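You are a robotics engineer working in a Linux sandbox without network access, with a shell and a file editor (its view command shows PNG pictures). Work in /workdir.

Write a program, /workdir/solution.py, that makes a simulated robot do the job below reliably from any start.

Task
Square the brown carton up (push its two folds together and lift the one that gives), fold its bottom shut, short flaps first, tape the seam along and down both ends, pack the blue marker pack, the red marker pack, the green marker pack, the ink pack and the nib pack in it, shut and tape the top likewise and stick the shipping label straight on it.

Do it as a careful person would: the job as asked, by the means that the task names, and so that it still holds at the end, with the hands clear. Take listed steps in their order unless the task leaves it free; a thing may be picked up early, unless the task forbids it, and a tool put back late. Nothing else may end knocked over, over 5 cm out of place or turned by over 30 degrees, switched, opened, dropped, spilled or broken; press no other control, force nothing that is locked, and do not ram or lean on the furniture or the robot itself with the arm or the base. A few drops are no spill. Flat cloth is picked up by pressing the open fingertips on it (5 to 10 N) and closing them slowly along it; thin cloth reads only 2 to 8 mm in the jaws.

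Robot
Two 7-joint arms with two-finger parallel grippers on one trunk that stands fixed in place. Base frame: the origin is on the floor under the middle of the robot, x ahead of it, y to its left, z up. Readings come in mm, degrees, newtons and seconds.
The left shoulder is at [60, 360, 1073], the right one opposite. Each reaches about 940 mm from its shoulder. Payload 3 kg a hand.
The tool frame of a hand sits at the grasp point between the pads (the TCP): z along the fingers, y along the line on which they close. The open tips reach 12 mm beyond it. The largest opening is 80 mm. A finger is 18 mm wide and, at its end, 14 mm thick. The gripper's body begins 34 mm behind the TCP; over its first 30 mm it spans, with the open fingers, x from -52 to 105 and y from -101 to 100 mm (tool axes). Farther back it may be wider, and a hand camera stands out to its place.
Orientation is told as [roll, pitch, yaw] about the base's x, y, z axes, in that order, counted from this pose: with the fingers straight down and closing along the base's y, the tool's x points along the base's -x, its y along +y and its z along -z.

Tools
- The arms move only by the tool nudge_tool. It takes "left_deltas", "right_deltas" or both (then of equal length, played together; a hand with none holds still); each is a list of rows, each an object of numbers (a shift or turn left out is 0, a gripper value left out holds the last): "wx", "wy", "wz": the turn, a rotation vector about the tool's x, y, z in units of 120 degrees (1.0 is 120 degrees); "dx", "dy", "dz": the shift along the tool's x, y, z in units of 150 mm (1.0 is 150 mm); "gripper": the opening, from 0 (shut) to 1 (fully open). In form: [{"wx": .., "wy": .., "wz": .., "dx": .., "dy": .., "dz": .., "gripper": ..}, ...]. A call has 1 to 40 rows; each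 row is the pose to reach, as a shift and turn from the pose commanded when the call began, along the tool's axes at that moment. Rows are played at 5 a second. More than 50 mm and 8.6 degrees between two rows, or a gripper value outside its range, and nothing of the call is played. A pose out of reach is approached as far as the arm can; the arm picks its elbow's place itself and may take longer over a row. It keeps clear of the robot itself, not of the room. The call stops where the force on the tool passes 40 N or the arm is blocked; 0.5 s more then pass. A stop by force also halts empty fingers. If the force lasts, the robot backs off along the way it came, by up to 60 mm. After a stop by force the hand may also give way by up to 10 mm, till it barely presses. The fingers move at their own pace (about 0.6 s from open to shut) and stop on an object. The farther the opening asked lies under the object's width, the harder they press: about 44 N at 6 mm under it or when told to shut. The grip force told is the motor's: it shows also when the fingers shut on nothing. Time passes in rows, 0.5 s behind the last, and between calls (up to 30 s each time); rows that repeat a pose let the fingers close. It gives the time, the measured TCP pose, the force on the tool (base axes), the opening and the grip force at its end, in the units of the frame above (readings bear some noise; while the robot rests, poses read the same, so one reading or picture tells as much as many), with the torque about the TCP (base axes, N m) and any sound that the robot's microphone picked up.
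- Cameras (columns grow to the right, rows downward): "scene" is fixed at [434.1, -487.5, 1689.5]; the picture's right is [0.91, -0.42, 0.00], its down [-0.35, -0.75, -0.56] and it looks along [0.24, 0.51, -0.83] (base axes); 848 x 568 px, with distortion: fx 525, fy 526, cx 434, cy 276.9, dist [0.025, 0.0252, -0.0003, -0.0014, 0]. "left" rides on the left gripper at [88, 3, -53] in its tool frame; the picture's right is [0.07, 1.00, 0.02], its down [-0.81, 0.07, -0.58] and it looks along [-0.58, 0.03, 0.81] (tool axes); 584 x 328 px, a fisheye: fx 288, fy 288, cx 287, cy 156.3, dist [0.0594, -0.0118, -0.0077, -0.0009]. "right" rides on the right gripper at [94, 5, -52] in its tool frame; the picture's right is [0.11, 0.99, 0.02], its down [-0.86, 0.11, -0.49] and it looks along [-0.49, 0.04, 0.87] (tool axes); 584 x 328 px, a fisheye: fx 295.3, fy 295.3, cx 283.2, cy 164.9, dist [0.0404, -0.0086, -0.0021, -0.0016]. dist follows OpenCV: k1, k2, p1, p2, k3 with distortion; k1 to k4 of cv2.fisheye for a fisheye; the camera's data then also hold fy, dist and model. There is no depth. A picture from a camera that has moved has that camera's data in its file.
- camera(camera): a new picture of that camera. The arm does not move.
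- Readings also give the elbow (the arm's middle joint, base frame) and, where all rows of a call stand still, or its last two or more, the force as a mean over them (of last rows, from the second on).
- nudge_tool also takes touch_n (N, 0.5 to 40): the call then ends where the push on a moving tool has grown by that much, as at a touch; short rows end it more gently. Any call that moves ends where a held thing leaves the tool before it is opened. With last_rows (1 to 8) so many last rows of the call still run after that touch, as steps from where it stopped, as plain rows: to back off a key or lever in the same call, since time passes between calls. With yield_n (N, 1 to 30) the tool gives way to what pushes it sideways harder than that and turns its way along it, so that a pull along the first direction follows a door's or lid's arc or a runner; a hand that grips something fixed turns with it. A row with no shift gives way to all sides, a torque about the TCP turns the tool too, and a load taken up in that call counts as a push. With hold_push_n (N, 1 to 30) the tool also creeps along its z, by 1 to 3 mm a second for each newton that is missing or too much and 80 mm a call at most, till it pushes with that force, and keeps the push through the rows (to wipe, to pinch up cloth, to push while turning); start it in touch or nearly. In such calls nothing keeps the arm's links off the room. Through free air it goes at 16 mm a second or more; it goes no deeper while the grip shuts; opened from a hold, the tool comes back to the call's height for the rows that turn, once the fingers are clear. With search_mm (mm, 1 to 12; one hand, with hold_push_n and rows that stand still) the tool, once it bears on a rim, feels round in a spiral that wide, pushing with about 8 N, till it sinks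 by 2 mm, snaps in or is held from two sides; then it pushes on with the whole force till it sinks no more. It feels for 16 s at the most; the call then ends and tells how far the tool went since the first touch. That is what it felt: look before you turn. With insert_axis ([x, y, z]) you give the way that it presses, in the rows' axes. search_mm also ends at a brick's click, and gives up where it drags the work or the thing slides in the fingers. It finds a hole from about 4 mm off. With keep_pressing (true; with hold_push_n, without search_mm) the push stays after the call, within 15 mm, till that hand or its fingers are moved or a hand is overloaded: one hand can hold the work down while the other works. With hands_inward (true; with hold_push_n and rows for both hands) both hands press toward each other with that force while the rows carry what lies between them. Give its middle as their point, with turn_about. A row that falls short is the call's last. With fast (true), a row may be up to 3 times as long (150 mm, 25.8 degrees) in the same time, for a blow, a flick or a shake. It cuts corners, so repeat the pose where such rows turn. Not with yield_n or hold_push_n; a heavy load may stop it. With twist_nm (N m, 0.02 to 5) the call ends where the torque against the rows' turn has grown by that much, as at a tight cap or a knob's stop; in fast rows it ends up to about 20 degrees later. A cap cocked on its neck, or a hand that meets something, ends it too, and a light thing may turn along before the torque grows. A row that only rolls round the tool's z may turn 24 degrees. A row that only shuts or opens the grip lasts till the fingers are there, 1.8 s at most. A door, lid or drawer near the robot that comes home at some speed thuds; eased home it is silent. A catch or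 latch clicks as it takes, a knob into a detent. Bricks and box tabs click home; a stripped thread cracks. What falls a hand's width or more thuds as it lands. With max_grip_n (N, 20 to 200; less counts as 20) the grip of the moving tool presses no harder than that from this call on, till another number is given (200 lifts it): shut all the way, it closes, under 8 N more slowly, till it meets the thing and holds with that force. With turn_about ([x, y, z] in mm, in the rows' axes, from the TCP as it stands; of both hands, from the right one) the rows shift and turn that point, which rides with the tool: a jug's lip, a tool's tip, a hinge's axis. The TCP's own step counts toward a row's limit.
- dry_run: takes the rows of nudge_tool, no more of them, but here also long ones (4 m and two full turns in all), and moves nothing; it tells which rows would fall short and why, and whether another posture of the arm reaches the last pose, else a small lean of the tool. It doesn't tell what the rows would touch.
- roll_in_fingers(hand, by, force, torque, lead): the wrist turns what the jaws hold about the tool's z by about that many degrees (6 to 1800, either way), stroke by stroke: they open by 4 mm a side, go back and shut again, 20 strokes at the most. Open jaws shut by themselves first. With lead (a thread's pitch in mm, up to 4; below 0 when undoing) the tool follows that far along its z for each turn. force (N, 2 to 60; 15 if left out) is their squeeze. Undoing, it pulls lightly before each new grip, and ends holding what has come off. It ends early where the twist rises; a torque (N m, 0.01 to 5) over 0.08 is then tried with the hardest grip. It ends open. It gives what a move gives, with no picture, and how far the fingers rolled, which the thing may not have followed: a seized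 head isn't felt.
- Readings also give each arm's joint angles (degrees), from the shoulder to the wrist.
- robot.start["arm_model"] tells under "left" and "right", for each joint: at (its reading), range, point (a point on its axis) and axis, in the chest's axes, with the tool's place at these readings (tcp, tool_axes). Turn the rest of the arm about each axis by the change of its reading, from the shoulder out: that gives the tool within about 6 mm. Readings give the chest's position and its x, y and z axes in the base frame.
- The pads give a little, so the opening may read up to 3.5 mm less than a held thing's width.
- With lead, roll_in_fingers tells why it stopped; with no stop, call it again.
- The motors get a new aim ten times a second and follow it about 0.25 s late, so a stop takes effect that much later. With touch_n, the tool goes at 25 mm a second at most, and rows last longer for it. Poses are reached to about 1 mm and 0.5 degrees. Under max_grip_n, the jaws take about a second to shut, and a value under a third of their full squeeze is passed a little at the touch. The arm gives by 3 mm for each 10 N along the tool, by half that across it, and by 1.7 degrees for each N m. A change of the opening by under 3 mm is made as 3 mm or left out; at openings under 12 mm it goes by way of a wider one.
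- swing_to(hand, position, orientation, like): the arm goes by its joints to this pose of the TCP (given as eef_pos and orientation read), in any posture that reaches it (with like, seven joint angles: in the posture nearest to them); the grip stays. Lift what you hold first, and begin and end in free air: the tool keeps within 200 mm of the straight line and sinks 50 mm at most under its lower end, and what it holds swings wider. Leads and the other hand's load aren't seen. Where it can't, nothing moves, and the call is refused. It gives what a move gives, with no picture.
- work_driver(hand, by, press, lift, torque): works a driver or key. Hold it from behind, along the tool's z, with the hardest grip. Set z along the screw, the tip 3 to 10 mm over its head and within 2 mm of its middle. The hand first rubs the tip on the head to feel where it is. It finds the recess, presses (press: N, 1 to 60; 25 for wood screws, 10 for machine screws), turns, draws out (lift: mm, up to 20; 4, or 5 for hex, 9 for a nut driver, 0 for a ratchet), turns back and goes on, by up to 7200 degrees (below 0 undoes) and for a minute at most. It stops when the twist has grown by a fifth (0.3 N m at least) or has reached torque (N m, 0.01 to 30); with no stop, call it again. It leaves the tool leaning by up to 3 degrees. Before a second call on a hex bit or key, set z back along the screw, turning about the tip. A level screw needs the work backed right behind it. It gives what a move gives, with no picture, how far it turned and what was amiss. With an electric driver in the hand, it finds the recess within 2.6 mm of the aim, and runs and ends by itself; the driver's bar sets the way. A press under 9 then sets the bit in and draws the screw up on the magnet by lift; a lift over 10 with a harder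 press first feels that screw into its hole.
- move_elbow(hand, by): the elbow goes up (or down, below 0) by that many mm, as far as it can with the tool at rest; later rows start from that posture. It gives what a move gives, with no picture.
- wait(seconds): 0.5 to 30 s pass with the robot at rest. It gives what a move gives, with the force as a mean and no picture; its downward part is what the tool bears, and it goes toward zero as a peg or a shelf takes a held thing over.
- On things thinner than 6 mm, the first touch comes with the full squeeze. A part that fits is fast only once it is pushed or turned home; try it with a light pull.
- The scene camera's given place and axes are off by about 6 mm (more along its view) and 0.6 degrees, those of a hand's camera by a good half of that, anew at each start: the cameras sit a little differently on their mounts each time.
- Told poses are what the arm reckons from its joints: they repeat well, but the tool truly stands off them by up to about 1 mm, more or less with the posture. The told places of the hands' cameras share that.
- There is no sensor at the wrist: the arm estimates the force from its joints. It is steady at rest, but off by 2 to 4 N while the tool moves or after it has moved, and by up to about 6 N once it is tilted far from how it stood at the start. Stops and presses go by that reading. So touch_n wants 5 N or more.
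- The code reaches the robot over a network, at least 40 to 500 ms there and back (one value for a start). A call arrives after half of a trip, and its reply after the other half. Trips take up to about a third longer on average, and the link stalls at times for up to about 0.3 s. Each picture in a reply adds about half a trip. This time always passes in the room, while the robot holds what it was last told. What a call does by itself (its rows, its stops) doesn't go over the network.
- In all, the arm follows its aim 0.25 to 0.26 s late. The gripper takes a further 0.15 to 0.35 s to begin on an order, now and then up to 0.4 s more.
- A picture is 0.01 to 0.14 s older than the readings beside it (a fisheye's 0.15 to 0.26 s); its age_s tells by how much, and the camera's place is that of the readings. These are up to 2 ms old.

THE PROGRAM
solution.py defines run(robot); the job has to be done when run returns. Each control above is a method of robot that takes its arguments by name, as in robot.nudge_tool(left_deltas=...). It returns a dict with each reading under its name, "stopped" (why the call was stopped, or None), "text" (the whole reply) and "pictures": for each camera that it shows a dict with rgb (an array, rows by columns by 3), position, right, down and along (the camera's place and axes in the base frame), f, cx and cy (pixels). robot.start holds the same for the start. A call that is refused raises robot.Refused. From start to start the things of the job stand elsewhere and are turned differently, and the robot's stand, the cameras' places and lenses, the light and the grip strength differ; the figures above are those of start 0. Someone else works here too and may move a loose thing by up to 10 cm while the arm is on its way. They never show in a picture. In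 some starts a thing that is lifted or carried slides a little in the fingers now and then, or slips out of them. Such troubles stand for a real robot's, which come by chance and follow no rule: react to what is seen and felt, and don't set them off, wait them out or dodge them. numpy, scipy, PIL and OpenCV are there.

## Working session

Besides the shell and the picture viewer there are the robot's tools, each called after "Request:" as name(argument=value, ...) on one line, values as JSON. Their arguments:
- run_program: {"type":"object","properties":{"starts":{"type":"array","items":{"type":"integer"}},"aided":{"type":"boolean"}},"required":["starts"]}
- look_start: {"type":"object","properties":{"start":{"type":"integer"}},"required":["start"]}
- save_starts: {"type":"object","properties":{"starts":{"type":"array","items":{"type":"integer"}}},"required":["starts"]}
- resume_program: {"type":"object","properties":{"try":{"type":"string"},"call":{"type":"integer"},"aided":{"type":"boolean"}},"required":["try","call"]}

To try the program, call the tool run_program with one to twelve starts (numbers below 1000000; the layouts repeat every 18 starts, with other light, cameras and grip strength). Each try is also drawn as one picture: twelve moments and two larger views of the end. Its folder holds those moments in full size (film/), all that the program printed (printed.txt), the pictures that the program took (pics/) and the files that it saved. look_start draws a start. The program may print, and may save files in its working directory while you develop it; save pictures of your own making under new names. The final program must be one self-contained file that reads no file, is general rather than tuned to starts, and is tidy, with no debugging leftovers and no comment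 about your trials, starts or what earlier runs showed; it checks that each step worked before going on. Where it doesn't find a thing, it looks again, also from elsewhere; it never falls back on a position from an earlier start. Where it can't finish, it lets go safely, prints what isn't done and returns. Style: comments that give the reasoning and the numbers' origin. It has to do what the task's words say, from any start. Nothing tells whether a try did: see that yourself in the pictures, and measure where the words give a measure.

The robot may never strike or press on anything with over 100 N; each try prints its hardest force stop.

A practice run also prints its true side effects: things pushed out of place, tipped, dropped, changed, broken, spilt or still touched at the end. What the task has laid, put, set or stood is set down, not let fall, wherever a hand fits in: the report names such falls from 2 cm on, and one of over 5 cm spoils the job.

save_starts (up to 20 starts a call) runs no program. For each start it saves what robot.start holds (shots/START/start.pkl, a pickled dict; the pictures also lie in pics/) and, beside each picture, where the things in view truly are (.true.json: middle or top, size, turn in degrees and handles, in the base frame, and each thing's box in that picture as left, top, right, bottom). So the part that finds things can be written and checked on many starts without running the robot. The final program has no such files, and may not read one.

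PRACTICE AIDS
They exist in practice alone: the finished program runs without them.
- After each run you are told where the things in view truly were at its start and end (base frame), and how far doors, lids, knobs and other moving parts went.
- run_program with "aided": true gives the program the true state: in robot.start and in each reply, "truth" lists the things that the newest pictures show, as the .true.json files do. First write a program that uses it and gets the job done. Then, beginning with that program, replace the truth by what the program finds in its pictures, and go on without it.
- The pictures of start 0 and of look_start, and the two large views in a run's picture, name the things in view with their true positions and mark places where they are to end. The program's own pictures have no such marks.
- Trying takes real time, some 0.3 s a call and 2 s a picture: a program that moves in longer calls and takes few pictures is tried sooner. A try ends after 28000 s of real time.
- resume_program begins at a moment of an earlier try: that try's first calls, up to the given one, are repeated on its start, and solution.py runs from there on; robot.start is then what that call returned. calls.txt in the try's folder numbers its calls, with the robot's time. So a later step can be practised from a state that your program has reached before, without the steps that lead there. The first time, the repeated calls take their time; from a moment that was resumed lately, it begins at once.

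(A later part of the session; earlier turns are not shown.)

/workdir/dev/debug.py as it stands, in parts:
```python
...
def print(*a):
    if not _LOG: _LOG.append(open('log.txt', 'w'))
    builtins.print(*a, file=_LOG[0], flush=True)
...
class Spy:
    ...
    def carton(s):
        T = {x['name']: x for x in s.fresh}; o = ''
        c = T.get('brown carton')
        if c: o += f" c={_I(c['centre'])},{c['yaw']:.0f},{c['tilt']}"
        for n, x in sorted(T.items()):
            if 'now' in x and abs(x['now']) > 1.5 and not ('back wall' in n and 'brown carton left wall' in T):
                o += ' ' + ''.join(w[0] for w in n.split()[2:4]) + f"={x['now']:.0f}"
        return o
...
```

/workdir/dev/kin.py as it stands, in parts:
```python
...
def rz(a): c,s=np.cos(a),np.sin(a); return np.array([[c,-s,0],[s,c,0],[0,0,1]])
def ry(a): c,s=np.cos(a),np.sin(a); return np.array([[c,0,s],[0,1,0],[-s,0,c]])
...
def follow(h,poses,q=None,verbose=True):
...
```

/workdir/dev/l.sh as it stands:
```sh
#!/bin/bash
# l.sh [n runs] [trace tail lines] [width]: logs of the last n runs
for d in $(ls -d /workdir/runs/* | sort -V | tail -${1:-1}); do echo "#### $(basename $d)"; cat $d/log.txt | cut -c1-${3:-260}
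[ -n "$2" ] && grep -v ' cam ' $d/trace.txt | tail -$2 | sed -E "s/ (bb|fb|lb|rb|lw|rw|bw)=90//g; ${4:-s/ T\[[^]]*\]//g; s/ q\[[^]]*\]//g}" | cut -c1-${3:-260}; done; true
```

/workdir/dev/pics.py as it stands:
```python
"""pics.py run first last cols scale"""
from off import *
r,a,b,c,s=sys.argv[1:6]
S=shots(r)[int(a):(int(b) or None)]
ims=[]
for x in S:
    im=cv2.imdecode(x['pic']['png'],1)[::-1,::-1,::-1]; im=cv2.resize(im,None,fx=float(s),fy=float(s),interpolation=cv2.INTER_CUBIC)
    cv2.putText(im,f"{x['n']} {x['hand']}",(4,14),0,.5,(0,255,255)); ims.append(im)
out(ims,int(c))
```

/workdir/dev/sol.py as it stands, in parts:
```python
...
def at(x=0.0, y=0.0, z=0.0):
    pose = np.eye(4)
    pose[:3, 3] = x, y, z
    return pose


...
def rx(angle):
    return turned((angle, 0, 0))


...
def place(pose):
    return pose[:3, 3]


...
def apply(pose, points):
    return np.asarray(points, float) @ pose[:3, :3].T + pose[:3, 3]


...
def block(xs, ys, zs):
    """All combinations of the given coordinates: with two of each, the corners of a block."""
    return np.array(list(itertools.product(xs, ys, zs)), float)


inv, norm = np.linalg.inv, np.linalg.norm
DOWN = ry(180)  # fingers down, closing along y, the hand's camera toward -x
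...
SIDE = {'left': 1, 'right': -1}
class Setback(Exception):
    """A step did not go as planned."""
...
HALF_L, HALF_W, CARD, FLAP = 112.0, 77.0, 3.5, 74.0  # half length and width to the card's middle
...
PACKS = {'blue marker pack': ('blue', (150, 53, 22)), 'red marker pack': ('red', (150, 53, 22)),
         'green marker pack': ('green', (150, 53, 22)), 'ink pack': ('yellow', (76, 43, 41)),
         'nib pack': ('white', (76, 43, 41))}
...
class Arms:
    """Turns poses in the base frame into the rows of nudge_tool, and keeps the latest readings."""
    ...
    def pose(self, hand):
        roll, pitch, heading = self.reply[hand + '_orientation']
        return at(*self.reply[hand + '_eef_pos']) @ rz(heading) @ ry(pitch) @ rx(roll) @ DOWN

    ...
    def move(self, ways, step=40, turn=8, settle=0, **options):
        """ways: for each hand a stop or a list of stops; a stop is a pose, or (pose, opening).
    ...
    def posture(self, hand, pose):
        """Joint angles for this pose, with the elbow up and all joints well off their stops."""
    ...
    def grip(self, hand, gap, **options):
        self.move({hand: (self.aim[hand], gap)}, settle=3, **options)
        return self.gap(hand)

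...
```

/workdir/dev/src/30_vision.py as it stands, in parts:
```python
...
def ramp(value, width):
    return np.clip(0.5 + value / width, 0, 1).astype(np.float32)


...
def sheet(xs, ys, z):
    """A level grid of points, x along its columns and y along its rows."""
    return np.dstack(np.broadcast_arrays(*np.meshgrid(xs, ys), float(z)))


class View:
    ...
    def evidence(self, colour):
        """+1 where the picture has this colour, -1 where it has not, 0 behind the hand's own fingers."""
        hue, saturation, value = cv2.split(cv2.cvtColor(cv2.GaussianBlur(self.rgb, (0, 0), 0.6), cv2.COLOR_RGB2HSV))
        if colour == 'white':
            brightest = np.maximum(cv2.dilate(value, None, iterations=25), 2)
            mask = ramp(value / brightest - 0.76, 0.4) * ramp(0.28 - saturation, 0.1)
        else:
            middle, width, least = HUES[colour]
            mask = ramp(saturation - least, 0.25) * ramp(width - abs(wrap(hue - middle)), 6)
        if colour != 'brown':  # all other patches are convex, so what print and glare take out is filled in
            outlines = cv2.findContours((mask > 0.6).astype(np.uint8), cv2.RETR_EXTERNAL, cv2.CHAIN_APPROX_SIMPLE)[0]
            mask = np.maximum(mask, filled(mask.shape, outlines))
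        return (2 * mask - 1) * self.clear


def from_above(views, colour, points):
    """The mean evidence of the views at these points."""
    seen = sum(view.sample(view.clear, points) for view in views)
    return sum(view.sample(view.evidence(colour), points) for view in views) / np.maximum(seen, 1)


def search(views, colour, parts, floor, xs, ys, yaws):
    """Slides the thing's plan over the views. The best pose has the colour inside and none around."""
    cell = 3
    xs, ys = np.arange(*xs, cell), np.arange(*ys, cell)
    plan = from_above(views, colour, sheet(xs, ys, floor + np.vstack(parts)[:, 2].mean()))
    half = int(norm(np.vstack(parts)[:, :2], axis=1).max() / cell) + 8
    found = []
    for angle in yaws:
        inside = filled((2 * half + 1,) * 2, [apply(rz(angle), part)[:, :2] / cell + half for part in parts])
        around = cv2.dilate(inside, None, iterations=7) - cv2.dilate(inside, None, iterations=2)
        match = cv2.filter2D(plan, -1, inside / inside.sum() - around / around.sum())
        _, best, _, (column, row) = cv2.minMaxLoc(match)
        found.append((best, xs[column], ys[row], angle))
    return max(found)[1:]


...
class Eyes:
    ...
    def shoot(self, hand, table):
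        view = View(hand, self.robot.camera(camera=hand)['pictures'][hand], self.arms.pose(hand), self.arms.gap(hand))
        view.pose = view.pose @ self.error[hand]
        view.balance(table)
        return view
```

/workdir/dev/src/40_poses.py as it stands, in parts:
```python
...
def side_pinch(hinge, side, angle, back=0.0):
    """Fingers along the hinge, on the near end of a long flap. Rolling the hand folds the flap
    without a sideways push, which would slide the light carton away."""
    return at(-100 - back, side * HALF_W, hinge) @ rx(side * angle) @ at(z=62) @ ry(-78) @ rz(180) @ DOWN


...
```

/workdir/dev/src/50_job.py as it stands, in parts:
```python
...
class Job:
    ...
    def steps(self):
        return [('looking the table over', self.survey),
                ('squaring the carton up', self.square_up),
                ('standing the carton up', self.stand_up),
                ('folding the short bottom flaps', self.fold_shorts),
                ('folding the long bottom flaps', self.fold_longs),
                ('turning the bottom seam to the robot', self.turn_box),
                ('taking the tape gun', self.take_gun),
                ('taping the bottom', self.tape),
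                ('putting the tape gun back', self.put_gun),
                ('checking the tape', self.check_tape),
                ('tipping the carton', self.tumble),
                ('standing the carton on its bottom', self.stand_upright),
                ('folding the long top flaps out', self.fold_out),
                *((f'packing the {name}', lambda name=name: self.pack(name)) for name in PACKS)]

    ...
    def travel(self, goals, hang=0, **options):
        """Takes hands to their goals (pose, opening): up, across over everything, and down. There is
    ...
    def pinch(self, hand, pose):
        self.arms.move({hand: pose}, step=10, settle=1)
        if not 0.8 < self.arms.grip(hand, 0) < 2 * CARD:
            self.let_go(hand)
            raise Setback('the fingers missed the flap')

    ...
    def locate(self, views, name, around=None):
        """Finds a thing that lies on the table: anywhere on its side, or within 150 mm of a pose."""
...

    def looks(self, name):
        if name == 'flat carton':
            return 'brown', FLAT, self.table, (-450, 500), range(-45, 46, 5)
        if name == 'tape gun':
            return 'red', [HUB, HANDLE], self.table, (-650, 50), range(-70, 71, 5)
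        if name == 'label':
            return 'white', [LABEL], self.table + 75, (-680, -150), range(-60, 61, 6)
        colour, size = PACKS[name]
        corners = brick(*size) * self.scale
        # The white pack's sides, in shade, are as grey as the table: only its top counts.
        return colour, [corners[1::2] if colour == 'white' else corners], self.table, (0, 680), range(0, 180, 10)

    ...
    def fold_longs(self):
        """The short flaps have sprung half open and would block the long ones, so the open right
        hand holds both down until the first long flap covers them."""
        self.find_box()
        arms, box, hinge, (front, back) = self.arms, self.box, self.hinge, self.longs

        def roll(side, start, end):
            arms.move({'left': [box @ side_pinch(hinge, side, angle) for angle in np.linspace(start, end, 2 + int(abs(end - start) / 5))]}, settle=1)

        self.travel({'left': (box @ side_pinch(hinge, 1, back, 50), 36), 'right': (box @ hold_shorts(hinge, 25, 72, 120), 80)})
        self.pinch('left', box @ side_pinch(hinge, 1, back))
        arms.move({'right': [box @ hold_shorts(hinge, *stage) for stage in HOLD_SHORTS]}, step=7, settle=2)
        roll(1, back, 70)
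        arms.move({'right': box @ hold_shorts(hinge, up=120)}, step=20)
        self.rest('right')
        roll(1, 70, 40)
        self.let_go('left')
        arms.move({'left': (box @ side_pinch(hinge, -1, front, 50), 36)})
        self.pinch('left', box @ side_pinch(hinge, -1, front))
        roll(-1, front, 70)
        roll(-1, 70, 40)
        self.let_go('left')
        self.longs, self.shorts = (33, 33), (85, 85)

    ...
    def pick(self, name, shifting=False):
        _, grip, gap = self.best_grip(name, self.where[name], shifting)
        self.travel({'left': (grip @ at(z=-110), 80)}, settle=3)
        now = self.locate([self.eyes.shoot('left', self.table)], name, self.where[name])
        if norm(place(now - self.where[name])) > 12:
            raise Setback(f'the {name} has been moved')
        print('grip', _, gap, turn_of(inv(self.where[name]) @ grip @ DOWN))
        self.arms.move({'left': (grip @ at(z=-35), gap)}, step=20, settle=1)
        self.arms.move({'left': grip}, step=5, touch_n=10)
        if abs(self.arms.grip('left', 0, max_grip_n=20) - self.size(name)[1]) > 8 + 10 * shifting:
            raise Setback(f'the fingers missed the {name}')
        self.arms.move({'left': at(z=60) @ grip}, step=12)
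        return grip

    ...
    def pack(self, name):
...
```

View /workdir/tmp/m.png

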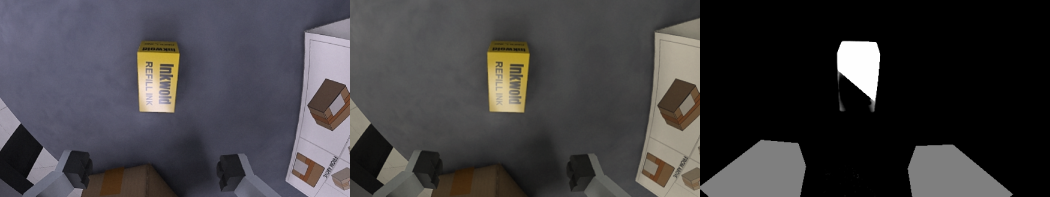

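```bash
cd /workdir && python3 - <<'P'
p='dev/src/30_vision.py'; s=open(p).read()
s=s.replace('''            mask = ramp(saturation - least, 0.25) *''','''            glare = np.maximum(value, 1) if colour != 'brown' else 1  # on glossy things it adds white
            mask = ramp(saturation * glare - least, 0.25) *''')
s=s.replace('''def search(''','''def showing(views, colour, pose, corners):
    """The mean evidence on the top of a block."""
    low, high = corners.min(0), corners.max(0)
    return from_above(views, colour, apply(pose, sheet(*np.linspace(low, high, 30).T[:2], high[2]))).mean()


def search(''')
open(p,'w').write(s)
p='dev/src/50_job.py'; s=open(p).read()
s=s.replace('''        now = self.locate([self.eyes.shoot('left', self.table)], name, self.where[name])
        if norm(place(now - self.where[name])) > 12:
            raise Setback(f'the {name} has been moved')
''','''        self.confirm('left', name)
''')
s=s.replace('''    def looks(self, name):''','''    def confirm(self, hand, name):
        """A last look before the hand goes down, as someone may have moved the thing meanwhile."""
        views, (colour, parts, *_) = [self.eyes.shoot(hand, self.table)], self.looks(name)
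        old, new = self.where[name], self.locate(views, name, self.where[name])
        if norm(place(new - old)) > 10 and showing(views, colour, new, parts[0]) > showing(views, colour, old, parts[0]) + 0.15:
            self.where[name] = new
            raise Setback(f'the {name} has been moved')

    def looks(self, name):''')
open(p,'w').write(s)
P
python3 dev/build.py from=62:16
```

```text
resume 062_start42 call 260
```

Request:
resume_program(try="062_start42", call=260, aided=true)

```text
start 42: the program ran to its end; ended at 779 s after 88 calls; force stops 0; side effects: marker pack was let fall 3 cm into its place; marker pack was let fall 3 cm into its place; picture: runs/064_start42/film.png
truly, at the start (base frame, mm): brown carton middle [697.0, 68.0, 746.0], turned -93.0 degrees; marker pack middle [612.0, 304.0, 755.0], turned -94.0 degrees; brown carton inside top [652.0, 70.0, 822.0], turned -93.0 degrees; marker pack middle [799.0, 295.0, 755.0], turned -76.0 degrees; marker pack middle [705.0, 258.0, 755.0], turned -105.0 degrees; ink pack middle [911.0, 237.0, 764.0], turned -113.0 degrees; nib pack middle [862.0, 393.0, 764.0], turned -84.0 degrees; shipping label middle [869.0, -442.0, 819.0], turned -85.0 degrees; brown carton right bottom flap middle [603.0, -113.0, 748.0], turned to -0.0 degrees (shut 90.0, open 0.0); brown carton back bottom flap middle [601.0, -78.0, 755.0], turned to 0.0 degrees (shut 90.0, open 0.0); brown carton right wall middle [688.0, -117.0, 748.0], turned to 2.0 degrees (shut 90.0, open 0.0); brown carton back wall middle [690.0, -82.0, 755.0], turned to 178.0 degrees (shut 90.0, open 0.0); red tape gun middle [691.0, -283.0, 773.0], turned -8.0 degrees; brown carton right top flap middle [773.0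, -121.0, 748.0], turned to -0.0 degrees (shut 90.0, open 0.0); brown carton back top flap middle [779.0, -86.0, 755.0], turned to 0.0 degrees (shut 90.0, open 0.0); brown carton front bottom flap middle [608.0, 72.0, 746.0], turned to 0.0 degrees (shut 90.0, open 0.0)
truly, at the end (base frame, mm): brown carton middle [570.0, -52.0, 796.0], turned 91.0 degrees; marker pack middle [677.0, -50.0, 762.0], turned -100.0 degrees; marker pack middle [617.0, -51.0, 762.0], turned -101.0 degrees; marker pack middle [676.0, -50.0, 784.0], turned -101.0 degrees; ink pack middle [622.0, 4.0, 792.0], turned 80.0 degrees; nib pack middle [619.0, -77.0, 792.0], turned -99.0 degrees; shipping label middle [869.0, -442.0, 819.0], turned -85.0 degrees; brown carton right top flap middle [646.0, 61.0, 881.0], turned to 0.2 degrees (shut 90.0, open 0.0); brown carton left top flap middle [649.0, -163.0, 881.0], turned to 0.0 degrees (shut 90.0, open 0.0); brown carton front top flap middle [537.0, -52.0, 866.0], turned to -60.3 degrees (shut 90.0, open 0.0); brown carton right wall middle [646.0, 61.0, 796.0], turned to 89.9 degrees (shut 90.0, open 0.0); brown carton left wall middle [649.0, -163.0, 796.0], turned to 89.9 degrees (shut 90.0, open 0.0); brown carton back top flap middle [758.0, -49.0, 863.0], turned to -64.6 degrees (shut 90.0, open 0.0); brown carton right bottom flap middle [646.0, 23.0, 749.0], turned to 89.7 degrees (shut 90.0, open 0.0)
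truly, parts that move: brown carton right bottom flap turns from 90 (shut) to 0 (open) degrees: -0 at the start, -0 to 89.8 on the way, 89.7 at the end; brown carton back bottom flap turns from 90 (shut) to 0 (open) degrees: 0 at the start, 0 to 90.1 on the way, 90 at the end; brown carton right wall turns from 90 (shut) to 0 (open) degrees: 2 at the start, 2 to 89.9 on the way, 89.9 at the end; brown carton back wall turns from 90 (shut) to 0 (open) degrees: 178 at the start, 90.1 to 178 on the way, 90.1 at the end; brown carton right top flap turns from 90 (shut) to 0 (open) degrees: -0 at the start, -0 to 0.2 on the way, 0.2 at the end; brown carton back top flap turns from 90 (shut) to 0 (open) degrees: 0 at the start, -64.8 to 0 on the way, -64.6 at the end; brown carton front bottom flap turns from 90 (shut) to 0 (open) degrees: 0 at the start, 0 to 0 on the way, 0 at the end; brown carton left top flap turns from 90 (shut) to 0 (open) degrees: 0 at the start, 0 to 0 on the way, 0 at the end
```

```bash
cd /workdir && dev/l.sh 1 1 300; grep -E " pack:" runs/064*/trace.txt | sed -E 's/ T\[[^]]*\]//g; s/ m\[[^]]*\]//g; s/<<lambda>:[0-9]*//'; cd dev; python3 pics.py 64 -2 0 2 0.9
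```

```text
#### 064_start42
== 16 packing the ink pack call=260 t=610 real=0 c=[573,-52,796],91,90 bt=-65 ft=-60 lw=90 rw=90
  ink pack: [910,236,66] err [-0.6,-1.0,0.6,-1.3]
  nib pack: [860,393,96] err [-1.6,-0.4,0.6,0.4]
shift ink pack [-100.    0.    0.] 11.0
  ink pack: [910,236,67] err [-0.5,-1.2,0.6,-0.5]
grip 3.572232911905967 63.430957472750194 [   8.5  -29.9 -176.4]
  ink pack: [815,236,66] err [-0.4,-0.6,0.6,-0.4]
  nib pack: [860,393,96] err [-1.6,-0.2,0.6,0.1]
  ink pack: [814,236,67] err [-0.6,-0.7,0.6,0.8]
grip 6.2497857366635845 52.658456229137244 [  0.  -0. 180.]
  box: [649,-51,-89] moved [0,0,0] [-62,-68] err [0.4,0.0,2.6,0.4] bt=-65 ft=-60 lw rb rw  m[-1,29,17,-11,0,28] m[0,-31,17,-12,0,28] m[0,28,39,-12,0,49] i[-55,-25,47,-11,0,67]
== 17 packing the nib pack call=304 t=700 real=58 c=[572,-52,796],91,90 bt=-65 ft=-60 lw=90 rb=90 rw=90
  nib pack: [860,393,96] err [-1.7,0.0,0.6,-0.4]
shift nib pack [-40.   0.   0.] 11.6
  nib pack: [861,393,96] err [-0.6,-0.1,0.6,-0.0]
grip 6.295468494824825 55.90506947260387 [  0.6  11.  179.6]
  nib pack: [820,393,96] err [-0.9,-0.0,0.6,-0.1]
  nib pack: [821,393,96] err [-0.1,0.0,0.6,-0.2]
grip 6.296140718722996 52.658456229137244 [  0.  -0. 180.]
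  box: [647,-51,-89] moved [0,-2,-1] [-62,-67] err [-0.2,-0.2,2.6,-0.3] bt=-65 ft=-60 lw rb rw  m[0,30,17,-11,0,28] m[0,-30,17,-12,0,28] m[-1,29,39,-12,0,49] i[-55,-24,47,-11,0,67] n[26,-28,47,-10,0,67]
== end call=348 t=778 real=113 c=[570,-52,796],91,90 bt=-65 ft=-60 lw=90 rb=90 rw=90
346 travel:708<look:727 L[514,142,417] e[0.1,-0.1,0.1] F[-1,0,1] g79.8 R[509,-233,427] e[0.1,-0.4,0.2] F[1,0,0] g80.1 c=[570,-52,796],91,90 bt=-65 ft=-60 m[0,28,17,-11,0,28] m[0,-32,17,-12,0,28] m[0,27,39,-12,0,49] i[-55,-26,47,-11,0,67] n[26,-31,47,-10,0,67]
294 pack:1150 L[622,-1,101] e[0.7,0.2,-0.2] F[0,0,0] g39.9 q[53,40,-23,99,20,45,101] c=[573,-52,796],91,90 bb=90 bt=-65 bw=90 ft=-60 rb=90 rw=90 i[-56,-25,80,-11,0,100]
295 pack:1151 L[622,-1,88] e[0.1,-0.4,0.6] F[-1,0,2] g39.9 q[52,41,-22,99,21,44,101] c=[573,-52,796],91,90 bb=90 bt=-65 ft=-66 lw=90 rb=90 rw=90 i[-55,-25,68,-11,0,88]
296 pack:1152 L[622,-1,76] e[-0.2,-0.2,0.6] F[-1,-2,4] g39.9 q[52,42,-22,98,21,44,100] c=[573,-52,796],91,90 bb=90 bt=-65 ft=-80 lw=90 rb=90 rw=90 i[-55,-26,56,-11,0,76]
297 pack:1153 L[622,-1,76] e[-0.1,-0.2,0.2] F[0,-2,3] g44.7 q[52,42,-22,99,21,43,100] c=[572,-52,796],91,90 bb=90 bt=-65 ft=-80 lw=90 rb=90 rw=90 i[-55,-25,47,-11,0,67]
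298 pack:1154 L[622,-1,116] e[0.2,-0.1,0.1] F[1,0,0] g45.0 q[53,38,-23,99,20,46,101] c=[572,-52,796],91,90 bb=90 bt=-65 bw=90 ft=-60 rb=90 rw=90 i[-55,-25,47,-11,0,67]
338 pack:1150 L[623,-58,101] e[-0.1,-0.1,-0.4] F[0,0,0] g39.9 q[33,42,4,90,-4,48,-61] c=[572,-52,796],91,90 bb=90 ft=-60 lw=90 rb=90 rw=90 i[-55,-25,47,-11,0,67] n[26,-30,81,-10,0,100]
339 pack:1151 L[623,-58,88] e[0.2,-0.3,0.8] F[0,-2,3] g39.9 q[33,44,4,90,-4,47,-61] c=[572,-52,796],91,90 bb=90 ft=-65 lw=90 rb=90 rw=90 i[-55,-25,47,-11,0,67] n[26,-30,69,-10,0,88]
340 pack:1152 L[623,-58,76] e[-0.2,-0.2,0.9] F[-1,-1,4] g39.9 q[33,45,4,89,-4,46,-61] c=[572,-52,796],91,90 bb=90 ft=-79 lw=90 rb=90 rw=90 i[-55,-25,47,-11,0,67] n[26,-30,57,-10,0,76]
341 pack:1153 L[623,-58,76] e[-0.1,-0.2,0.6] F[1,-2,4] g44.7 q[33,45,4,89,-4,46,-61] c=[570,-52,796],91,90 bb=90 ft=-78 lw=90 rb=90 rw=90 i[-55,-26,47,-11,0,67] n[26,-31,47,-10,0,67]
342 pack:1154 L[623,-58,116] e[-0.2,-0.5,0.3] F[0,-1,-1] g44.7 q[33,41,4,90,-4,49,-61] c=[570,-52,796],91,90 bb=90 bt=-65 ft=-60 lw=90 rw=90 i[-55,-26,47,-11,0,67] n[26,-31,47,-10,0,67]
```

View /workdir/tmp/m.png

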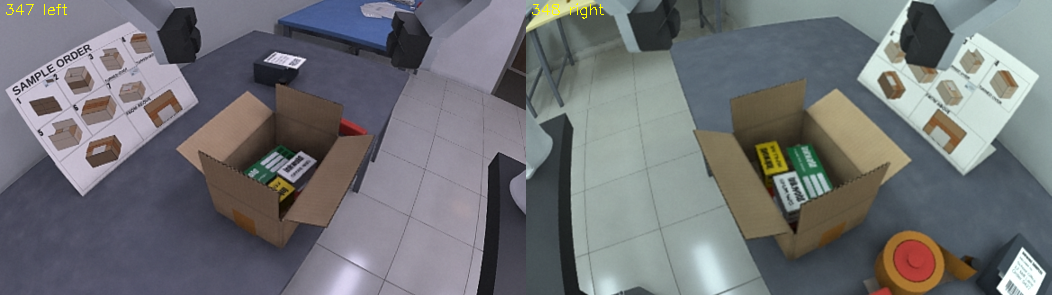

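```bash
cd /workdir
python3 - <<'P'
p='dev/src/50_job.py'; s=open(p).read()
s=s.replace('''self.pack(name)) for name in PACKS)]''','''self.pack(name)) for name in PACKS),
                ('folding the short top flaps', self.fold_shorts),
                ('folding the long top flaps', self.fold_longs),
                ('turning the top seam to the robot', self.turn_box),
                ('taking the tape gun', self.take_gun),
                ('taping the top', self.tape),
                ('putting the tape gun back', self.put_gun),
                ('checking the tape', self.check_tape)]''')
open(p,'w').write(s)
P
python3 dev/build.py from=64:18
```

```text
resume 064_start42 call 348
```

Request:
resume_program(try="064_start42", call=348, aided=true)

```text
start 42: the program ran to its end; ended at 814 s after 15 calls; force stops 0; side effects: marker pack was let fall 3 cm into its place; marker pack was let fall 3 cm into its place; picture: runs/065_start42/film.png
truly, at the start (base frame, mm): brown carton middle [697.0, 68.0, 746.0], turned -93.0 degrees; marker pack middle [612.0, 304.0, 755.0], turned -94.0 degrees; brown carton inside top [652.0, 70.0, 822.0], turned -93.0 degrees; marker pack middle [799.0, 295.0, 755.0], turned -76.0 degrees; marker pack middle [705.0, 258.0, 755.0], turned -105.0 degrees; ink pack middle [911.0, 237.0, 764.0], turned -113.0 degrees; nib pack middle [862.0, 393.0, 764.0], turned -84.0 degrees; shipping label middle [869.0, -442.0, 819.0], turned -85.0 degrees; brown carton right bottom flap middle [603.0, -113.0, 748.0], turned to -0.0 degrees (shut 90.0, open 0.0); brown carton back bottom flap middle [601.0, -78.0, 755.0], turned to 0.0 degrees (shut 90.0, open 0.0); brown carton right wall middle [688.0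, -117.0, 748.0], turned to 2.0 degrees (shut 90.0, open 0.0); brown carton back wall middle [690.0, -82.0, 755.0], turned to 178.0 degrees (shut 90.0, open 0.0); red tape gun middle [691.0, -283.0, 773.0], turned -8.0 degrees; brown carton right top flap middle [773.0, -121.0, 748.0], turned to -0.0 degrees (shut 90.0, open 0.0); brown carton back top flap middle [779.0, -86.0, 755.0], turned to 0.0 degrees (shut 90.0, open 0.0); brown carton front bottom flap middle [608.0, 72.0, 746.0], turned to 0.0 degrees (shut 90.0, open 0.0)
truly, at the end (base frame, mm): brown carton middle [571.0, -51.0, 796.0], turned 91.0 degrees; marker pack middle [678.0, -49.0, 762.0], turned -100.0 degrees; marker pack middle [617.0, -50.0, 762.0], turned -101.0 degrees; marker pack middle [677.0, -49.0, 784.0], turned -101.0 degrees; ink pack middle [622.0, 5.0, 792.0], turned 80.0 degrees; nib pack middle [619.0, -76.0, 792.0], turned -99.0 degrees; shipping label middle [869.0, -442.0, 819.0], turned -85.0 degrees; brown carton left top flap middle [648.0, -132.0, 866.0], turned to 52.3 degrees (shut 90.0, open 0.0); brown carton front top flap middle [537.0, -52.0, 866.0], turned to -60.2 degrees (shut 90.0, open 0.0); brown carton right top flap middle [646.0, 31.0, 866.0], turned to 52.5 degrees (shut 90.0, open 0.0); brown carton back top flap middle [759.0, -49.0, 863.0], turned to -64.6 degrees (shut 90.0, open 0.0); brown carton right wall middle [646.0, 61.0, 796.0], turned to 89.9 degrees (shut 90.0, open 0.0); brown carton back wall middle [724.0, -49.0, 796.0], turned to 90.1 degrees (shut 90.0, open 0.0); brown carton left wall middle [649.0, -162.0, 796.0], turned to 89.9 degrees (shut 90.0, open 0.0); brown carton right bottom flap middle [646.0, 23.0, 749.0], turned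 to 89.7 degrees (shut 90.0, open 0.0); brown carton front bottom flap middle [609.0, -51.0, 746.0], turned to 90.0 degrees (shut 90.0, open 0.0)
truly, parts that move: brown carton right bottom flap turns from 90 (shut) to 0 (open) degrees: -0 at the start, -0 to 89.8 on the way, 89.7 at the end; brown carton back bottom flap turns from 90 (shut) to 0 (open) degrees: 0 at the start, 0 to 90.1 on the way, 90 at the end; brown carton right wall turns from 90 (shut) to 0 (open) degrees: 2 at the start, 2 to 89.9 on the way, 89.9 at the end; brown carton back wall turns from 90 (shut) to 0 (open) degrees: 178 at the start, 90.1 to 178 on the way, 90.1 at the end; brown carton right top flap turns from 90 (shut) to 0 (open) degrees: -0 at the start, -0 to 101.5 on the way, 52.5 at the end; brown carton back top flap turns from 90 (shut) to 0 (open) degrees: 0 at the start, -64.8 to 0 on the way, -64.6 at the end; brown carton front bottom flap turns from 90 (shut) to 0 (open) degrees: 0 at the start, 0 to 90 on the way, 90 at the end; brown carton left top flap turns from 90 (shut) to 0 (open) degrees: 0 at the start, 0 to 101.1 on the way, 52.3 at the end
```

```bash
cd /workdir && dev/l.sh 1 | sed -E 's/ m\[[^]]*\]//g'; grep -E "fold_(sh|lo)" runs/065*/trace.txt | grep -v swing | sed -E 's/ T\[[^]]*\]//g; s/ (bb|fb|lb|rb|lw|rw|bw)=90//g' | cut -c1-250
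```

```text
#### 065_start42
== 18 folding the short top flaps call=348 t=778 real=0 c=[570,-52,796],91,90 bt=-65 ft=-60 lw=90 rb=90 rw=90
== 19 folding the long top flaps call=354 t=795 real=12 c=[571,-51,796],91,90 bt=-65 ft=-60 lb=90 lt=52 lw=90 rt=52 rw=90
  box: [647,-51,-89] moved [0,1,0] [-62,-68] err [1.0,-0.7,2.6,-0.2] bt=-65 ft=-60 lt=52 lw rt=52 rw  i[-56,-24,47,-11,0,67] n[25,-29,47,-10,0,67]
FAILED 363 Setback('the arm stopped (out of reach)') 
351 travel:715<fold_shorts:927 L[615,102,224] e[-0.1,-0.4,-0.3] F[0,0,0] g0.0 q[24,16,0,113,6,48,21] R[619,-204,224] e[0.2,0.1,0.2] F[-2,0,1] g0.0 q[11,12,3,119,6,48,10] c=[570,-52,796],91,90 bt=-65 ft=-60
352 fold_shorts:928 L[615,98,170] e[-0.8,-0.3,0.3] F[0,0,1] g0.0 q[24,21,0,115,6,42,20] R[619,-200,170] e[1.0,0.6,0.8] F[0,-1,2] g0.0 q[15,17,0,121,8,41,8] c=[570,-52,796],91,90 ft=-60
353 fold_shorts:929 L[616,29,108] e[0.2,-3.4,2.3] F[1,-4,6] g0.0 q[2,35,26,113,59,30,-30] R[618,-132,108] e[0.5,3.9,2.8] F[1,5,2] g0.0 q[-3,30,19,118,60,40,-37] c=[571,-51,796],91,90 ft=-60 lt=101 rt=102
354 fold_shorts:931 L[616,29,218] e[-0.8,-0.3,-0.4] F[0,1,0] g0.0 q[1,21,25,115,54,38,-18] R[618,-132,218] e[-0.2,-0.3,-0.2] F[-1,-1,-2] g0.0 q[-4,16,18,120,55,48,-26] c=[571,-51,796],91,90 bt=-65 ft=-60 lt=52 rt=52
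363 travel:715<fold_longs:945 L[779,101,129] e[0.0,0.1,48.0] F[0,0,1] g36.0 q[-32,99,84,64,-7,67,-209] R[608,-80,256] e[-0.0,0.4,3.4] F[-1,0,-1] g80.1 q[18,12,4,116,31,46,1] c=[571,-51,796],91,90 bt=-65 ft=-60 lt=52 rt=52 !!  left hand out of reach, 
```

```bash
cd /workdir/dev; python3 - <<'E'
from off import *
import kin
A=Arms(FakeRobot)
pr=lambda T:(T[:3,3],T[:3,:3])
def sp(hinge, side, angle, back, lean, flip): return at(-100 - back, side * HALF_W, hinge) @ rx(side * angle) @ at(z=62) @ ry(-lean) @ rz(180+flip) @ DOWN
for (x,y) in ((600,100),(650,-50),(690,-120)):
  B=at(x,y,744)@rz(-90)
  for lean,flip in ((78,0),(95,0),(78,180),(90,180)):
    q=A.posture('left',B@sp(106,1,0,0,lean,flip)); o=[]
    for a,b in ((-68,50),(-45,50),(70,0)):
        r=kin.follow('left',[pr(B@sp(106,1,t,b,lean,flip)) for t in np.linspace(0,a,6)],q=q,verbose=False)[-1]
        o.append(f"{a}:{r[0].round().astype(int)[[0,1,2,4,6]]} {r[1]:.0f}")
    print(x,y,lean,flip,' '.join(o).replace('  ',' ').replace('  ',' '))
E
```

```text
600 100 78 0 -68:[ -6 63 -4 76 114] 0 -45:[-10 53 3 70 90] 0 70:[-17 37 14 90 -46] 0
600 100 95 0 -68:[-15 56 9 82 107] 0 -45:[-18 53 11 81 84] 0 70:[-20 46 16 74 -40] 0
600 100 78 180 -68:[-19 64 16 61 -64] 0 -45:[-17 54 12 65 -89] 0 70:[ -41 45 40 78 -209] 16
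600 100 90 180 -68:[-21 59 17 72 -70] 0 -45:[-20 53 14 74 -94] 0 70:[ -65 80 66 26 -197] 0
650 -50 78 0 -68:[ 3 74 1 81 119] 6 -45:[ 0 63 8 74 99] 0 70:[ -8 46 24 99 -44] 0
650 -50 95 0 -68:[ -6 64 17 85 112] 0 -45:[-8 61 19 85 88] 0 70:[ -9 54 23 81 -35] 0
650 -50 78 180 -68:[ -5 76 19 65 -54] 0 -45:[ -5 64 16 68 -80] 0 70:[ 27 44 -16 116 -209] 10
650 -50 90 180 -68:[ -8 67 21 76 -64] 0 -45:[ -8 62 19 79 -88] 0 70:[ -31 67 53 61 -209] 3
690 -120 78 0 -68:[ 4 99 69 13 119] 128 -45:[ 7 84 11 72 114] 0 70:[ -3 54 28 97 -40] 0
690 -120 95 0 -68:[ 3 77 16 86 119] 3 -45:[ 0 72 20 84 96] 0 70:[ -2 63 25 81 -29] 0
690 -120 78 180 -68:[ -1 99 80 5 -35] 67 -45:[ 4 84 19 64 -65] 0 70:[ 14 50 6 109 -209] 8
690 -120 90 180 -68:[ 3 83 20 75 -52] 0 -45:[ 0 74 20 78 -79] 0 70:[ -16 69 46 67 -209] 0
```

```bash
cd /workdir && python3 - <<'P'
p='dev/src/40_poses.py'; s=open(p).read()
s=s.replace('''    return at(-100 - back, side * HALF_W, hinge) @ rx(side * angle) @ at(z=62) @ ry(-78) @ rz(180) @ DOWN''','''    lean = np.interp(angle, (-45, 0), (95, 78)) if side == 1 else 78  # saves reach at the far flap
    return at(-100 - back, side * HALF_W, hinge) @ rx(side * angle) @ at(z=62) @ ry(-lean) @ rz(180) @ DOWN''')
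open(p,'w').write(s)
p='dev/src/50_job.py'; s=open(p).read()
s=s.replace('''        self.travel({'left': (box @ side_pinch(hinge, 1, back, 50), 36),''','''        # The wrist rolls no farther out than this; the wide jaws draw a flap up that lies lower.
        back, gap = (back, 36) if back > -45 else (-45, 80)
        self.travel({'left': (box @ side_pinch(hinge, 1, back, 50), gap),''')
open(p,'w').write(s)
P
python3 dev/build.py from=65:19 last=20
```

```text
resume 065_start42 call 354
```

Request:
resume_program(try="065_start42", call=354, aided=true)

```text
start 42: the program ran to its end; ended at 856 s after 24 calls; force stops 1, the hardest at 40 N; side effects: order carton front top is still touched; marker pack was let fall 3 cm into its place; marker pack was let fall 3 cm into its place; picture: runs/066_start42/film.png
truly, at the start (base frame, mm): brown carton middle [697.0, 68.0, 746.0], turned -93.0 degrees; marker pack middle [612.0, 304.0, 755.0], turned -94.0 degrees; brown carton inside top [652.0, 70.0, 822.0], turned -93.0 degrees; marker pack middle [799.0, 295.0, 755.0], turned -76.0 degrees; marker pack middle [705.0, 258.0, 755.0], turned -105.0 degrees; ink pack middle [911.0, 237.0, 764.0], turned -113.0 degrees; nib pack middle [862.0, 393.0, 764.0], turned -84.0 degrees; shipping label middle [869.0, -442.0, 819.0], turned -85.0 degrees; brown carton right bottom flap middle [603.0, -113.0, 748.0], turned to -0.0 degrees (shut 90.0, open 0.0); brown carton back bottom flap middle [601.0, -78.0, 755.0], turned to 0.0 degrees (shut 90.0, open 0.0); brown carton right wall middle [688.0, -117.0, 748.0], turned to 2.0 degrees (shut 90.0, open 0.0); brown carton back wall middle [690.0, -82.0, 755.0], turned to 178.0 degrees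 (shut 90.0, open 0.0); red tape gun middle [691.0, -283.0, 773.0], turned -8.0 degrees; brown carton right top flap middle [773.0, -121.0, 748.0], turned to -0.0 degrees (shut 90.0, open 0.0); brown carton back top flap middle [779.0, -86.0, 755.0], turned to 0.0 degrees (shut 90.0, open 0.0); brown carton front bottom flap middle [608.0, 72.0, 746.0], turned to 0.0 degrees (shut 90.0, open 0.0)
truly, at the end (base frame, mm): brown carton middle [606.0, -51.0, 805.0], turned 82.0 degrees; marker pack middle [654.0, -55.0, 768.0], turned -111.0 degrees; marker pack middle [714.0, -65.0, 786.0], turned -111.0 degrees; ink pack middle [673.0, -2.0, 798.0], turned 67.0 degrees; nib pack middle [653.0, -82.0, 798.0], turned -110.0 degrees; shipping label middle [869.0, -442.0, 819.0], turned -85.0 degrees; brown carton right top flap middle [696.0, 17.0, 867.0], turned to 58.5 degrees (shut 90.0, open 0.0); brown carton front top flap middle [614.0, -52.0, 893.0], turned to 5.1 degrees (shut 90.0, open 0.0); brown carton right wall middle [697.0, 50.0, 801.0], turned to 89.9 degrees (shut 90.0, open 0.0); brown carton right bottom flap middle [689.0, 13.0, 754.0], turned to 89.7 degrees (shut 90.0, open 0.0); brown carton back top flap middle [760.0, -71.0, 885.0], turned to 4.9 degrees (shut 90.0, open 0.0); brown carton left top flap middle [675.0, -140.0, 867.0], turned to 58.7 degrees (shut 90.0, open 0.0); brown carton back wall middle [758.0, -71.0, 796.0], turned to 90.1 degrees (shut 90.0, open 0.0); brown carton left bottom flap middle [669.0, -134.0, 754.0], turned to 89.7 degrees (shut 90.0, open 0.0); brown carton left wall middle [667.0, -172.0, 801.0], turned to 89.9 degrees (shut 90.0, open 0.0); red tape gun middle [693.0, -284.0, 773.0], turned -9.0 degrees
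truly, parts that move: brown carton right bottom flap turns from 90 (shut) to 0 (open) degrees: -0 at the start, -0 to 89.7 on the way, 89.7 at the end; brown carton back bottom flap turns from 90 (shut) to 0 (open) degrees: 0 at the start, 0 to 0 on the way, 0 at the end; brown carton right wall turns from 90 (shut) to 0 (open) degrees: 2 at the start, 2 to 89.9 on the way, 89.9 at the end; brown carton back wall turns from 90 (shut) to 0 (open) degrees: 178 at the start, 90.1 to 178 on the way, 90.1 at the end; brown carton right top flap turns from 90 (shut) to 0 (open) degrees: -0 at the start, -0 to 101.5 on the way, 58.5 at the end; brown carton back top flap turns from 90 (shut) to 0 (open) degrees: 0 at the start, -64.6 to 68.6 on the way, 4.9 at the end; brown carton front bottom flap turns from 90 (shut) to 0 (open) degrees: 0 at the start, 0 to 0 on the way, 0 at the end; brown carton left top flap turns from 90 (shut) to 0 (open) degrees: 0 at the start, 0 to 101.1 on the way, 58.7 at the end
```

```bash
cd /workdir && cat > dev/g.sh <<'E'
#!/bin/bash
# g.sh pattern [run] [sed]: trace lines of the last run
d=$(ls -d /workdir/runs/${2:-}* | sort -V | tail -1)
grep -E "$1" $d/trace.txt | grep -vE 'swing e| cam ' | sed -E "s/ (bb|fb|lb|rb|lw|rw|bw)=90//g; s/<<lambda>:[0-9]*//; ${3:-s/ T\[[^]]*\]//g; s/ q\[[^]]*\]//g}" | cut -c1-${W:-230}
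E
chmod +x dev/g.sh; dev/l.sh 1 | sed -E 's/ m\[[^]]*\]//g' | tail -2; dev/g.sh fold_lo '' 's/ F\[[^]]*\]//'
```

```text
  box: [646,-51,-89] moved [0,-1,0] [-61,-67] err [0.9,-1.9,2.6,-0.1] bt=-65 ft=-60 lt=52 lw rt=52 rw  i[-56,-23,47,-11,0,67] n[25,-28,47,-10,0,67]
FAILED 378 Setback('the arm stopped (stopped in row 29 (left hand): the force on the tool passed its limit at 40 N (the readings are from after the stop); the commanded pose is now the measured one)') 
363 travel:716<fold_longs:948 L[765,101,150] e[0.5,0.6,0.4] g80.1 T[0.2,0.1,-0.1] q[-2,58,10,79,92,81,87] R[607,-80,256] e[-0.5,0.3,0.4] F[-1,0,1] g80.1 T[-0.1,0.0,0.1] q[18,12,4,117,32,46,0] c=[571,-51,796],91,90 bt=-65 ft=-60 lt
364 pinch:722<fold_longs:949 L[765,51,150] e[0.1,-0.1,-0.5] g80.1 T[0.2,0.2,-0.2] q[1,60,12,77,94,77,87] c=[571,-51,796],91,90 bt=-65 ft=-60 lt=52 rt=52
365 pinch:723<fold_longs:949 L[765,51,150] e[-0.1,-0.5,-0.2] g3.3 T[0.2,0.1,-0.2] q[1,60,12,77,94,77,87] c=[568,-52,796],91,90 bt=-45 ft=-60 lt=52 rt=52
366 fold_longs:950 R[606,-51,116] e[0.7,-0.1,1.7] g79.8 T[0.1,-0.1,0.1] q[39,30,-10,110,8,40,24] c=[566,-45,796],90,90 bt=-45 ft=-60 lt=86 rt=86
367 fold_longs:951 L[663,50,127] e[-0.0,0.4,-0.1] g3.3 T[0.3,0.3,0.0] q[3,42,12,108,106,68,-44] c=[571,-48,796],90,89 bt=68 ft=-60 lt=88 rt=88
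368 fold_longs:952 R[606,-51,234] e[-0.3,-0.0,-0.2] g80.1 T[-0.0,-0.2,-0.0] q[40,19,-11,107,4,54,26] c=[571,-49,796],90,89 bt=68 ft=-60 lt=88 rt=88
372 fold_longs:954 L[682,50,153] e[-0.1,0.2,-0.2] g3.3 T[0.3,0.1,0.1] q[3,40,12,104,98,64,-6] c=[569,-48,797],90,90 bt=39 ft=-60 lt=86 rt=86
373 let_go:728<fold_longs:955 L[682,50,153] e[-0.0,0.1,0.3] g30.6 T[0.0,0.0,-0.1] q[3,40,12,104,98,64,-6] c=[570,-48,796],90,90 bt=28 ft=-60 lt=84 rt=84
374 let_go:729<fold_longs:955 L[674,99,161] e[-0.0,-0.5,0.5] g30.3 T[0.1,0.1,0.1] q[1,37,8,109,96,69,-6] c=[563,-48,796],95,90 bt=5 ft=-60 lt=59 rt=59
375 fold_longs:956 L[513,97,136] e[-0.5,-0.1,-0.1] g36.3 T[0.2,-0.0,-0.0] q[-1,24,12,139,108,74,-46] c=[563,-48,796],95,90 bt=5 ft=-60 lt=59 rt=59
376 pinch:722<fold_longs:957 L[513,47,136] e[-0.2,0.5,-0.1] g36.3 T[0.2,0.1,0.0] q[2,26,15,136,113,70,-47] c=[563,-48,796],95,90 bt=5 ft=-60 lt=59 rt=59
377 pinch:723<fold_longs:957 L[513,47,136] e[-0.2,0.7,-0.4] g3.3 T[0.2,0.1,0.1] q[2,26,15,136,113,70,-47] c=[566,-47,801],94,91 bt=5 ft=-61 lt=59 rt=58
378 fold_longs:958 L[626,49,127] e[1.6,-1.6,24.6] g23.7 T[0.1,-1.4,-0.2] q[0,42,14,104,82,78,93] c=[606,-51,804],82,93 bt=5 ft=5 lt=59 rt=58 !! stopped in row 29 (left hand): the force on the tool passed its limit at 40 N (the rea
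```

```bash
cd /workdir && cat > dev/x.py <<'E'

def extra(job):
    a = job.arms; B = job.box
    now = lambda: SPY.truth['brown carton front top flap']['now']
    def roll(s, e): a.move({'left': [B @ side_pinch(106, -1, t) for t in np.linspace(s, e, 2 + int(abs(e - s) / 7))]}, settle=1)
    job.travel({'left': (B @ side_pinch(106, -1, -60, 50), 36)})
    job.pinch('left', B @ side_pinch(106, -1, -60)); cur = -60
    for goal, guess in ((-20, -50), (10, -40), (40, -15), (70, 12), (85, 25), (-15, 15), (70, 22), (-35, 10), (70, 20)):
        roll(cur, goal); top = now(); roll(goal, guess); a.grip('left', 80); cur = now()
        print(goal, top, '->', cur, SPY.carton()[:22])
        roll(guess, cur); a.grip('left', 0)
E
python3 dev/build.py from=64:18 last=18 x=x.py
```

```text
resume 064_start42 call 348
```

Request:
resume_program(try="064_start42", call=348, aided=true)

```text
start 42: the program ran to its end; ended at 828 s after 20 calls; force stops 0; side effects: marker pack was let fall 3 cm into its place; marker pack was let fall 3 cm into its place; picture: runs/067_start42/film.png
truly, at the start (base frame, mm): brown carton middle [697.0, 68.0, 746.0], turned -93.0 degrees; marker pack middle [612.0, 304.0, 755.0], turned -94.0 degrees; brown carton inside top [652.0, 70.0, 822.0], turned -93.0 degrees; marker pack middle [799.0, 295.0, 755.0], turned -76.0 degrees; marker pack middle [705.0, 258.0, 755.0], turned -105.0 degrees; ink pack middle [911.0, 237.0, 764.0], turned -113.0 degrees; nib pack middle [862.0, 393.0, 764.0], turned -84.0 degrees; shipping label middle [869.0, -442.0, 819.0], turned -85.0 degrees; brown carton right bottom flap middle [603.0, -113.0, 748.0], turned to -0.0 degrees (shut 90.0, open 0.0); brown carton back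 bottom flap middle [601.0, -78.0, 755.0], turned to 0.0 degrees (shut 90.0, open 0.0); brown carton right wall middle [688.0, -117.0, 748.0], turned to 2.0 degrees (shut 90.0, open 0.0); brown carton back wall middle [690.0, -82.0, 755.0], turned to 178.0 degrees (shut 90.0, open 0.0); red tape gun middle [691.0, -283.0, 773.0], turned -8.0 degrees; brown carton right top flap middle [773.0, -121.0, 748.0], turned to -0.0 degrees (shut 90.0, open 0.0); brown carton back top flap middle [779.0, -86.0, 755.0], turned to 0.0 degrees (shut 90.0, open 0.0); brown carton front bottom flap middle [608.0, 72.0, 746.0], turned to 0.0 degrees (shut 90.0, open 0.0)
truly, at the end (base frame, mm): brown carton middle [610.0, -48.0, 796.0], turned 85.0 degrees; marker pack middle [659.0, -52.0, 762.0], turned -107.0 degrees; marker pack middle [717.0, -56.0, 784.0], turned -107.0 degrees; ink pack middle [670.0, 3.0, 792.0], turned 74.0 degrees; nib pack middle [658.0, -78.0, 792.0], turned -105.0 degrees; shipping label middle [869.0, -442.0, 819.0], turned -85.0 degrees; brown carton front top flap middle [582.0, -45.0, 873.0], turned to -46.9 degrees (shut 90.0, open 0.0); brown carton right top flap middle [696.0, 56.0, 881.0], turned to 1.4 degrees (shut 90.0, open 0.0); brown carton right wall middle [697.0, 57.0, 796.0], turned to 89.9 degrees (shut 90.0, open 0.0); brown carton right bottom flap middle [693.0, 19.0, 749.0], turned to 89.7 degrees (shut 90.0, open 0.0); brown carton left top flap middle [677.0, -166.0, 881.0], turned to 0.0 degrees (shut 90.0, open 0.0); brown carton back wall middle [763.0, -61.0, 796.0], turned to 90.1 degrees (shut 90.0, open 0.0); brown carton back top flap middle [798.0, -64.0, 863.0], turned to -64.3 degrees (shut 90.0, open 0.0); brown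 carton left bottom flap middle [680.0, -128.0, 749.0], turned to 89.7 degrees (shut 90.0, open 0.0); brown carton left wall middle [677.0, -166.0, 796.0], turned to 89.9 degrees (shut 90.0, open 0.0); red tape gun middle [693.0, -284.0, 773.0], turned -9.0 degrees
truly, parts that move: brown carton right bottom flap turns from 90 (shut) to 0 (open) degrees: -0 at the start, -0 to 89.7 on the way, 89.7 at the end; brown carton back bottom flap turns from 90 (shut) to 0 (open) degrees: 0 at the start, 0 to 0 on the way, 0 at the end; brown carton right wall turns from 90 (shut) to 0 (open) degrees: 2 at the start, 2 to 89.9 on the way, 89.9 at the end; brown carton back wall turns from 90 (shut) to 0 (open) degrees: 178 at the start, 90.1 to 178 on the way, 90.1 at the end; brown carton right top flap turns from 90 (shut) to 0 (open) degrees: -0 at the start, -0 to 7.2 on the way, 1.4 at the end; brown carton back top flap turns from 90 (shut) to 0 (open) degrees: 0 at the start, -64.6 to 0 on the way, -64.3 at the end; brown carton front bottom flap turns from 90 (shut) to 0 (open) degrees: 0 at the start, 0 to 0 on the way, 0 at the end; brown carton left top flap turns from 90 (shut) to 0 (open) degrees: 0 at the start, 0 to 0 on the way, 0 at the end
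```

```bash
cd /workdir && dev/l.sh 1
```

```text
#### 067_start42
== end call=348 t=778 real=0 c=[570,-52,796],91,90 bt=-65 ft=-60 lw=90 rb=90 rw=90
-20 -21.2 -> -49.5  c=[570,-52,796],91,90
10 -14.4 -> -39.8  c=[572,-52,796],91,90
40 -17.4 -> -33.5  c=[596,-48,796],87,90
FAILED 368 Setback('the arm stopped (stopped in row 7 (left hand): the held thing left the tool; the commanded pose is now the measured one)') 
```

```bash
cd /workdir && cat > dev/x.py <<'E'

def extra(job):
    a = job.arms; a.reply = SPY.start; a.aim = {h: a.pose(h) for h in SIDE}
    B = a.aim['left'] @ inv(side_pinch(106, 1, -45))
    now = lambda: SPY.truth['brown carton back top flap']['now']
    def roll(s, e): a.move({'left': [B @ side_pinch(106, 1, t) for t in np.linspace(s, e, 2 + int(abs(e - s) / 7))]}, settle=1)
    cur = -45
    for goal, guess in ((10, -35), (40, -15), (70, 12), (-15, 10), (70, 20), (-35, 0), (70, 20), (78, 25)):
        roll(cur, goal); top = now(); roll(goal, guess); a.grip('left', 80); cur = now()
        print(goal, top, '->', cur, SPY.carton().replace('=90', ''))
        cur = max(cur, -45); roll(guess, cur); a.grip('left', 0)
E
python3 dev/build.py from=65:19 last=19 x=x.py
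```

```text
resume 065_start42 call 354
```

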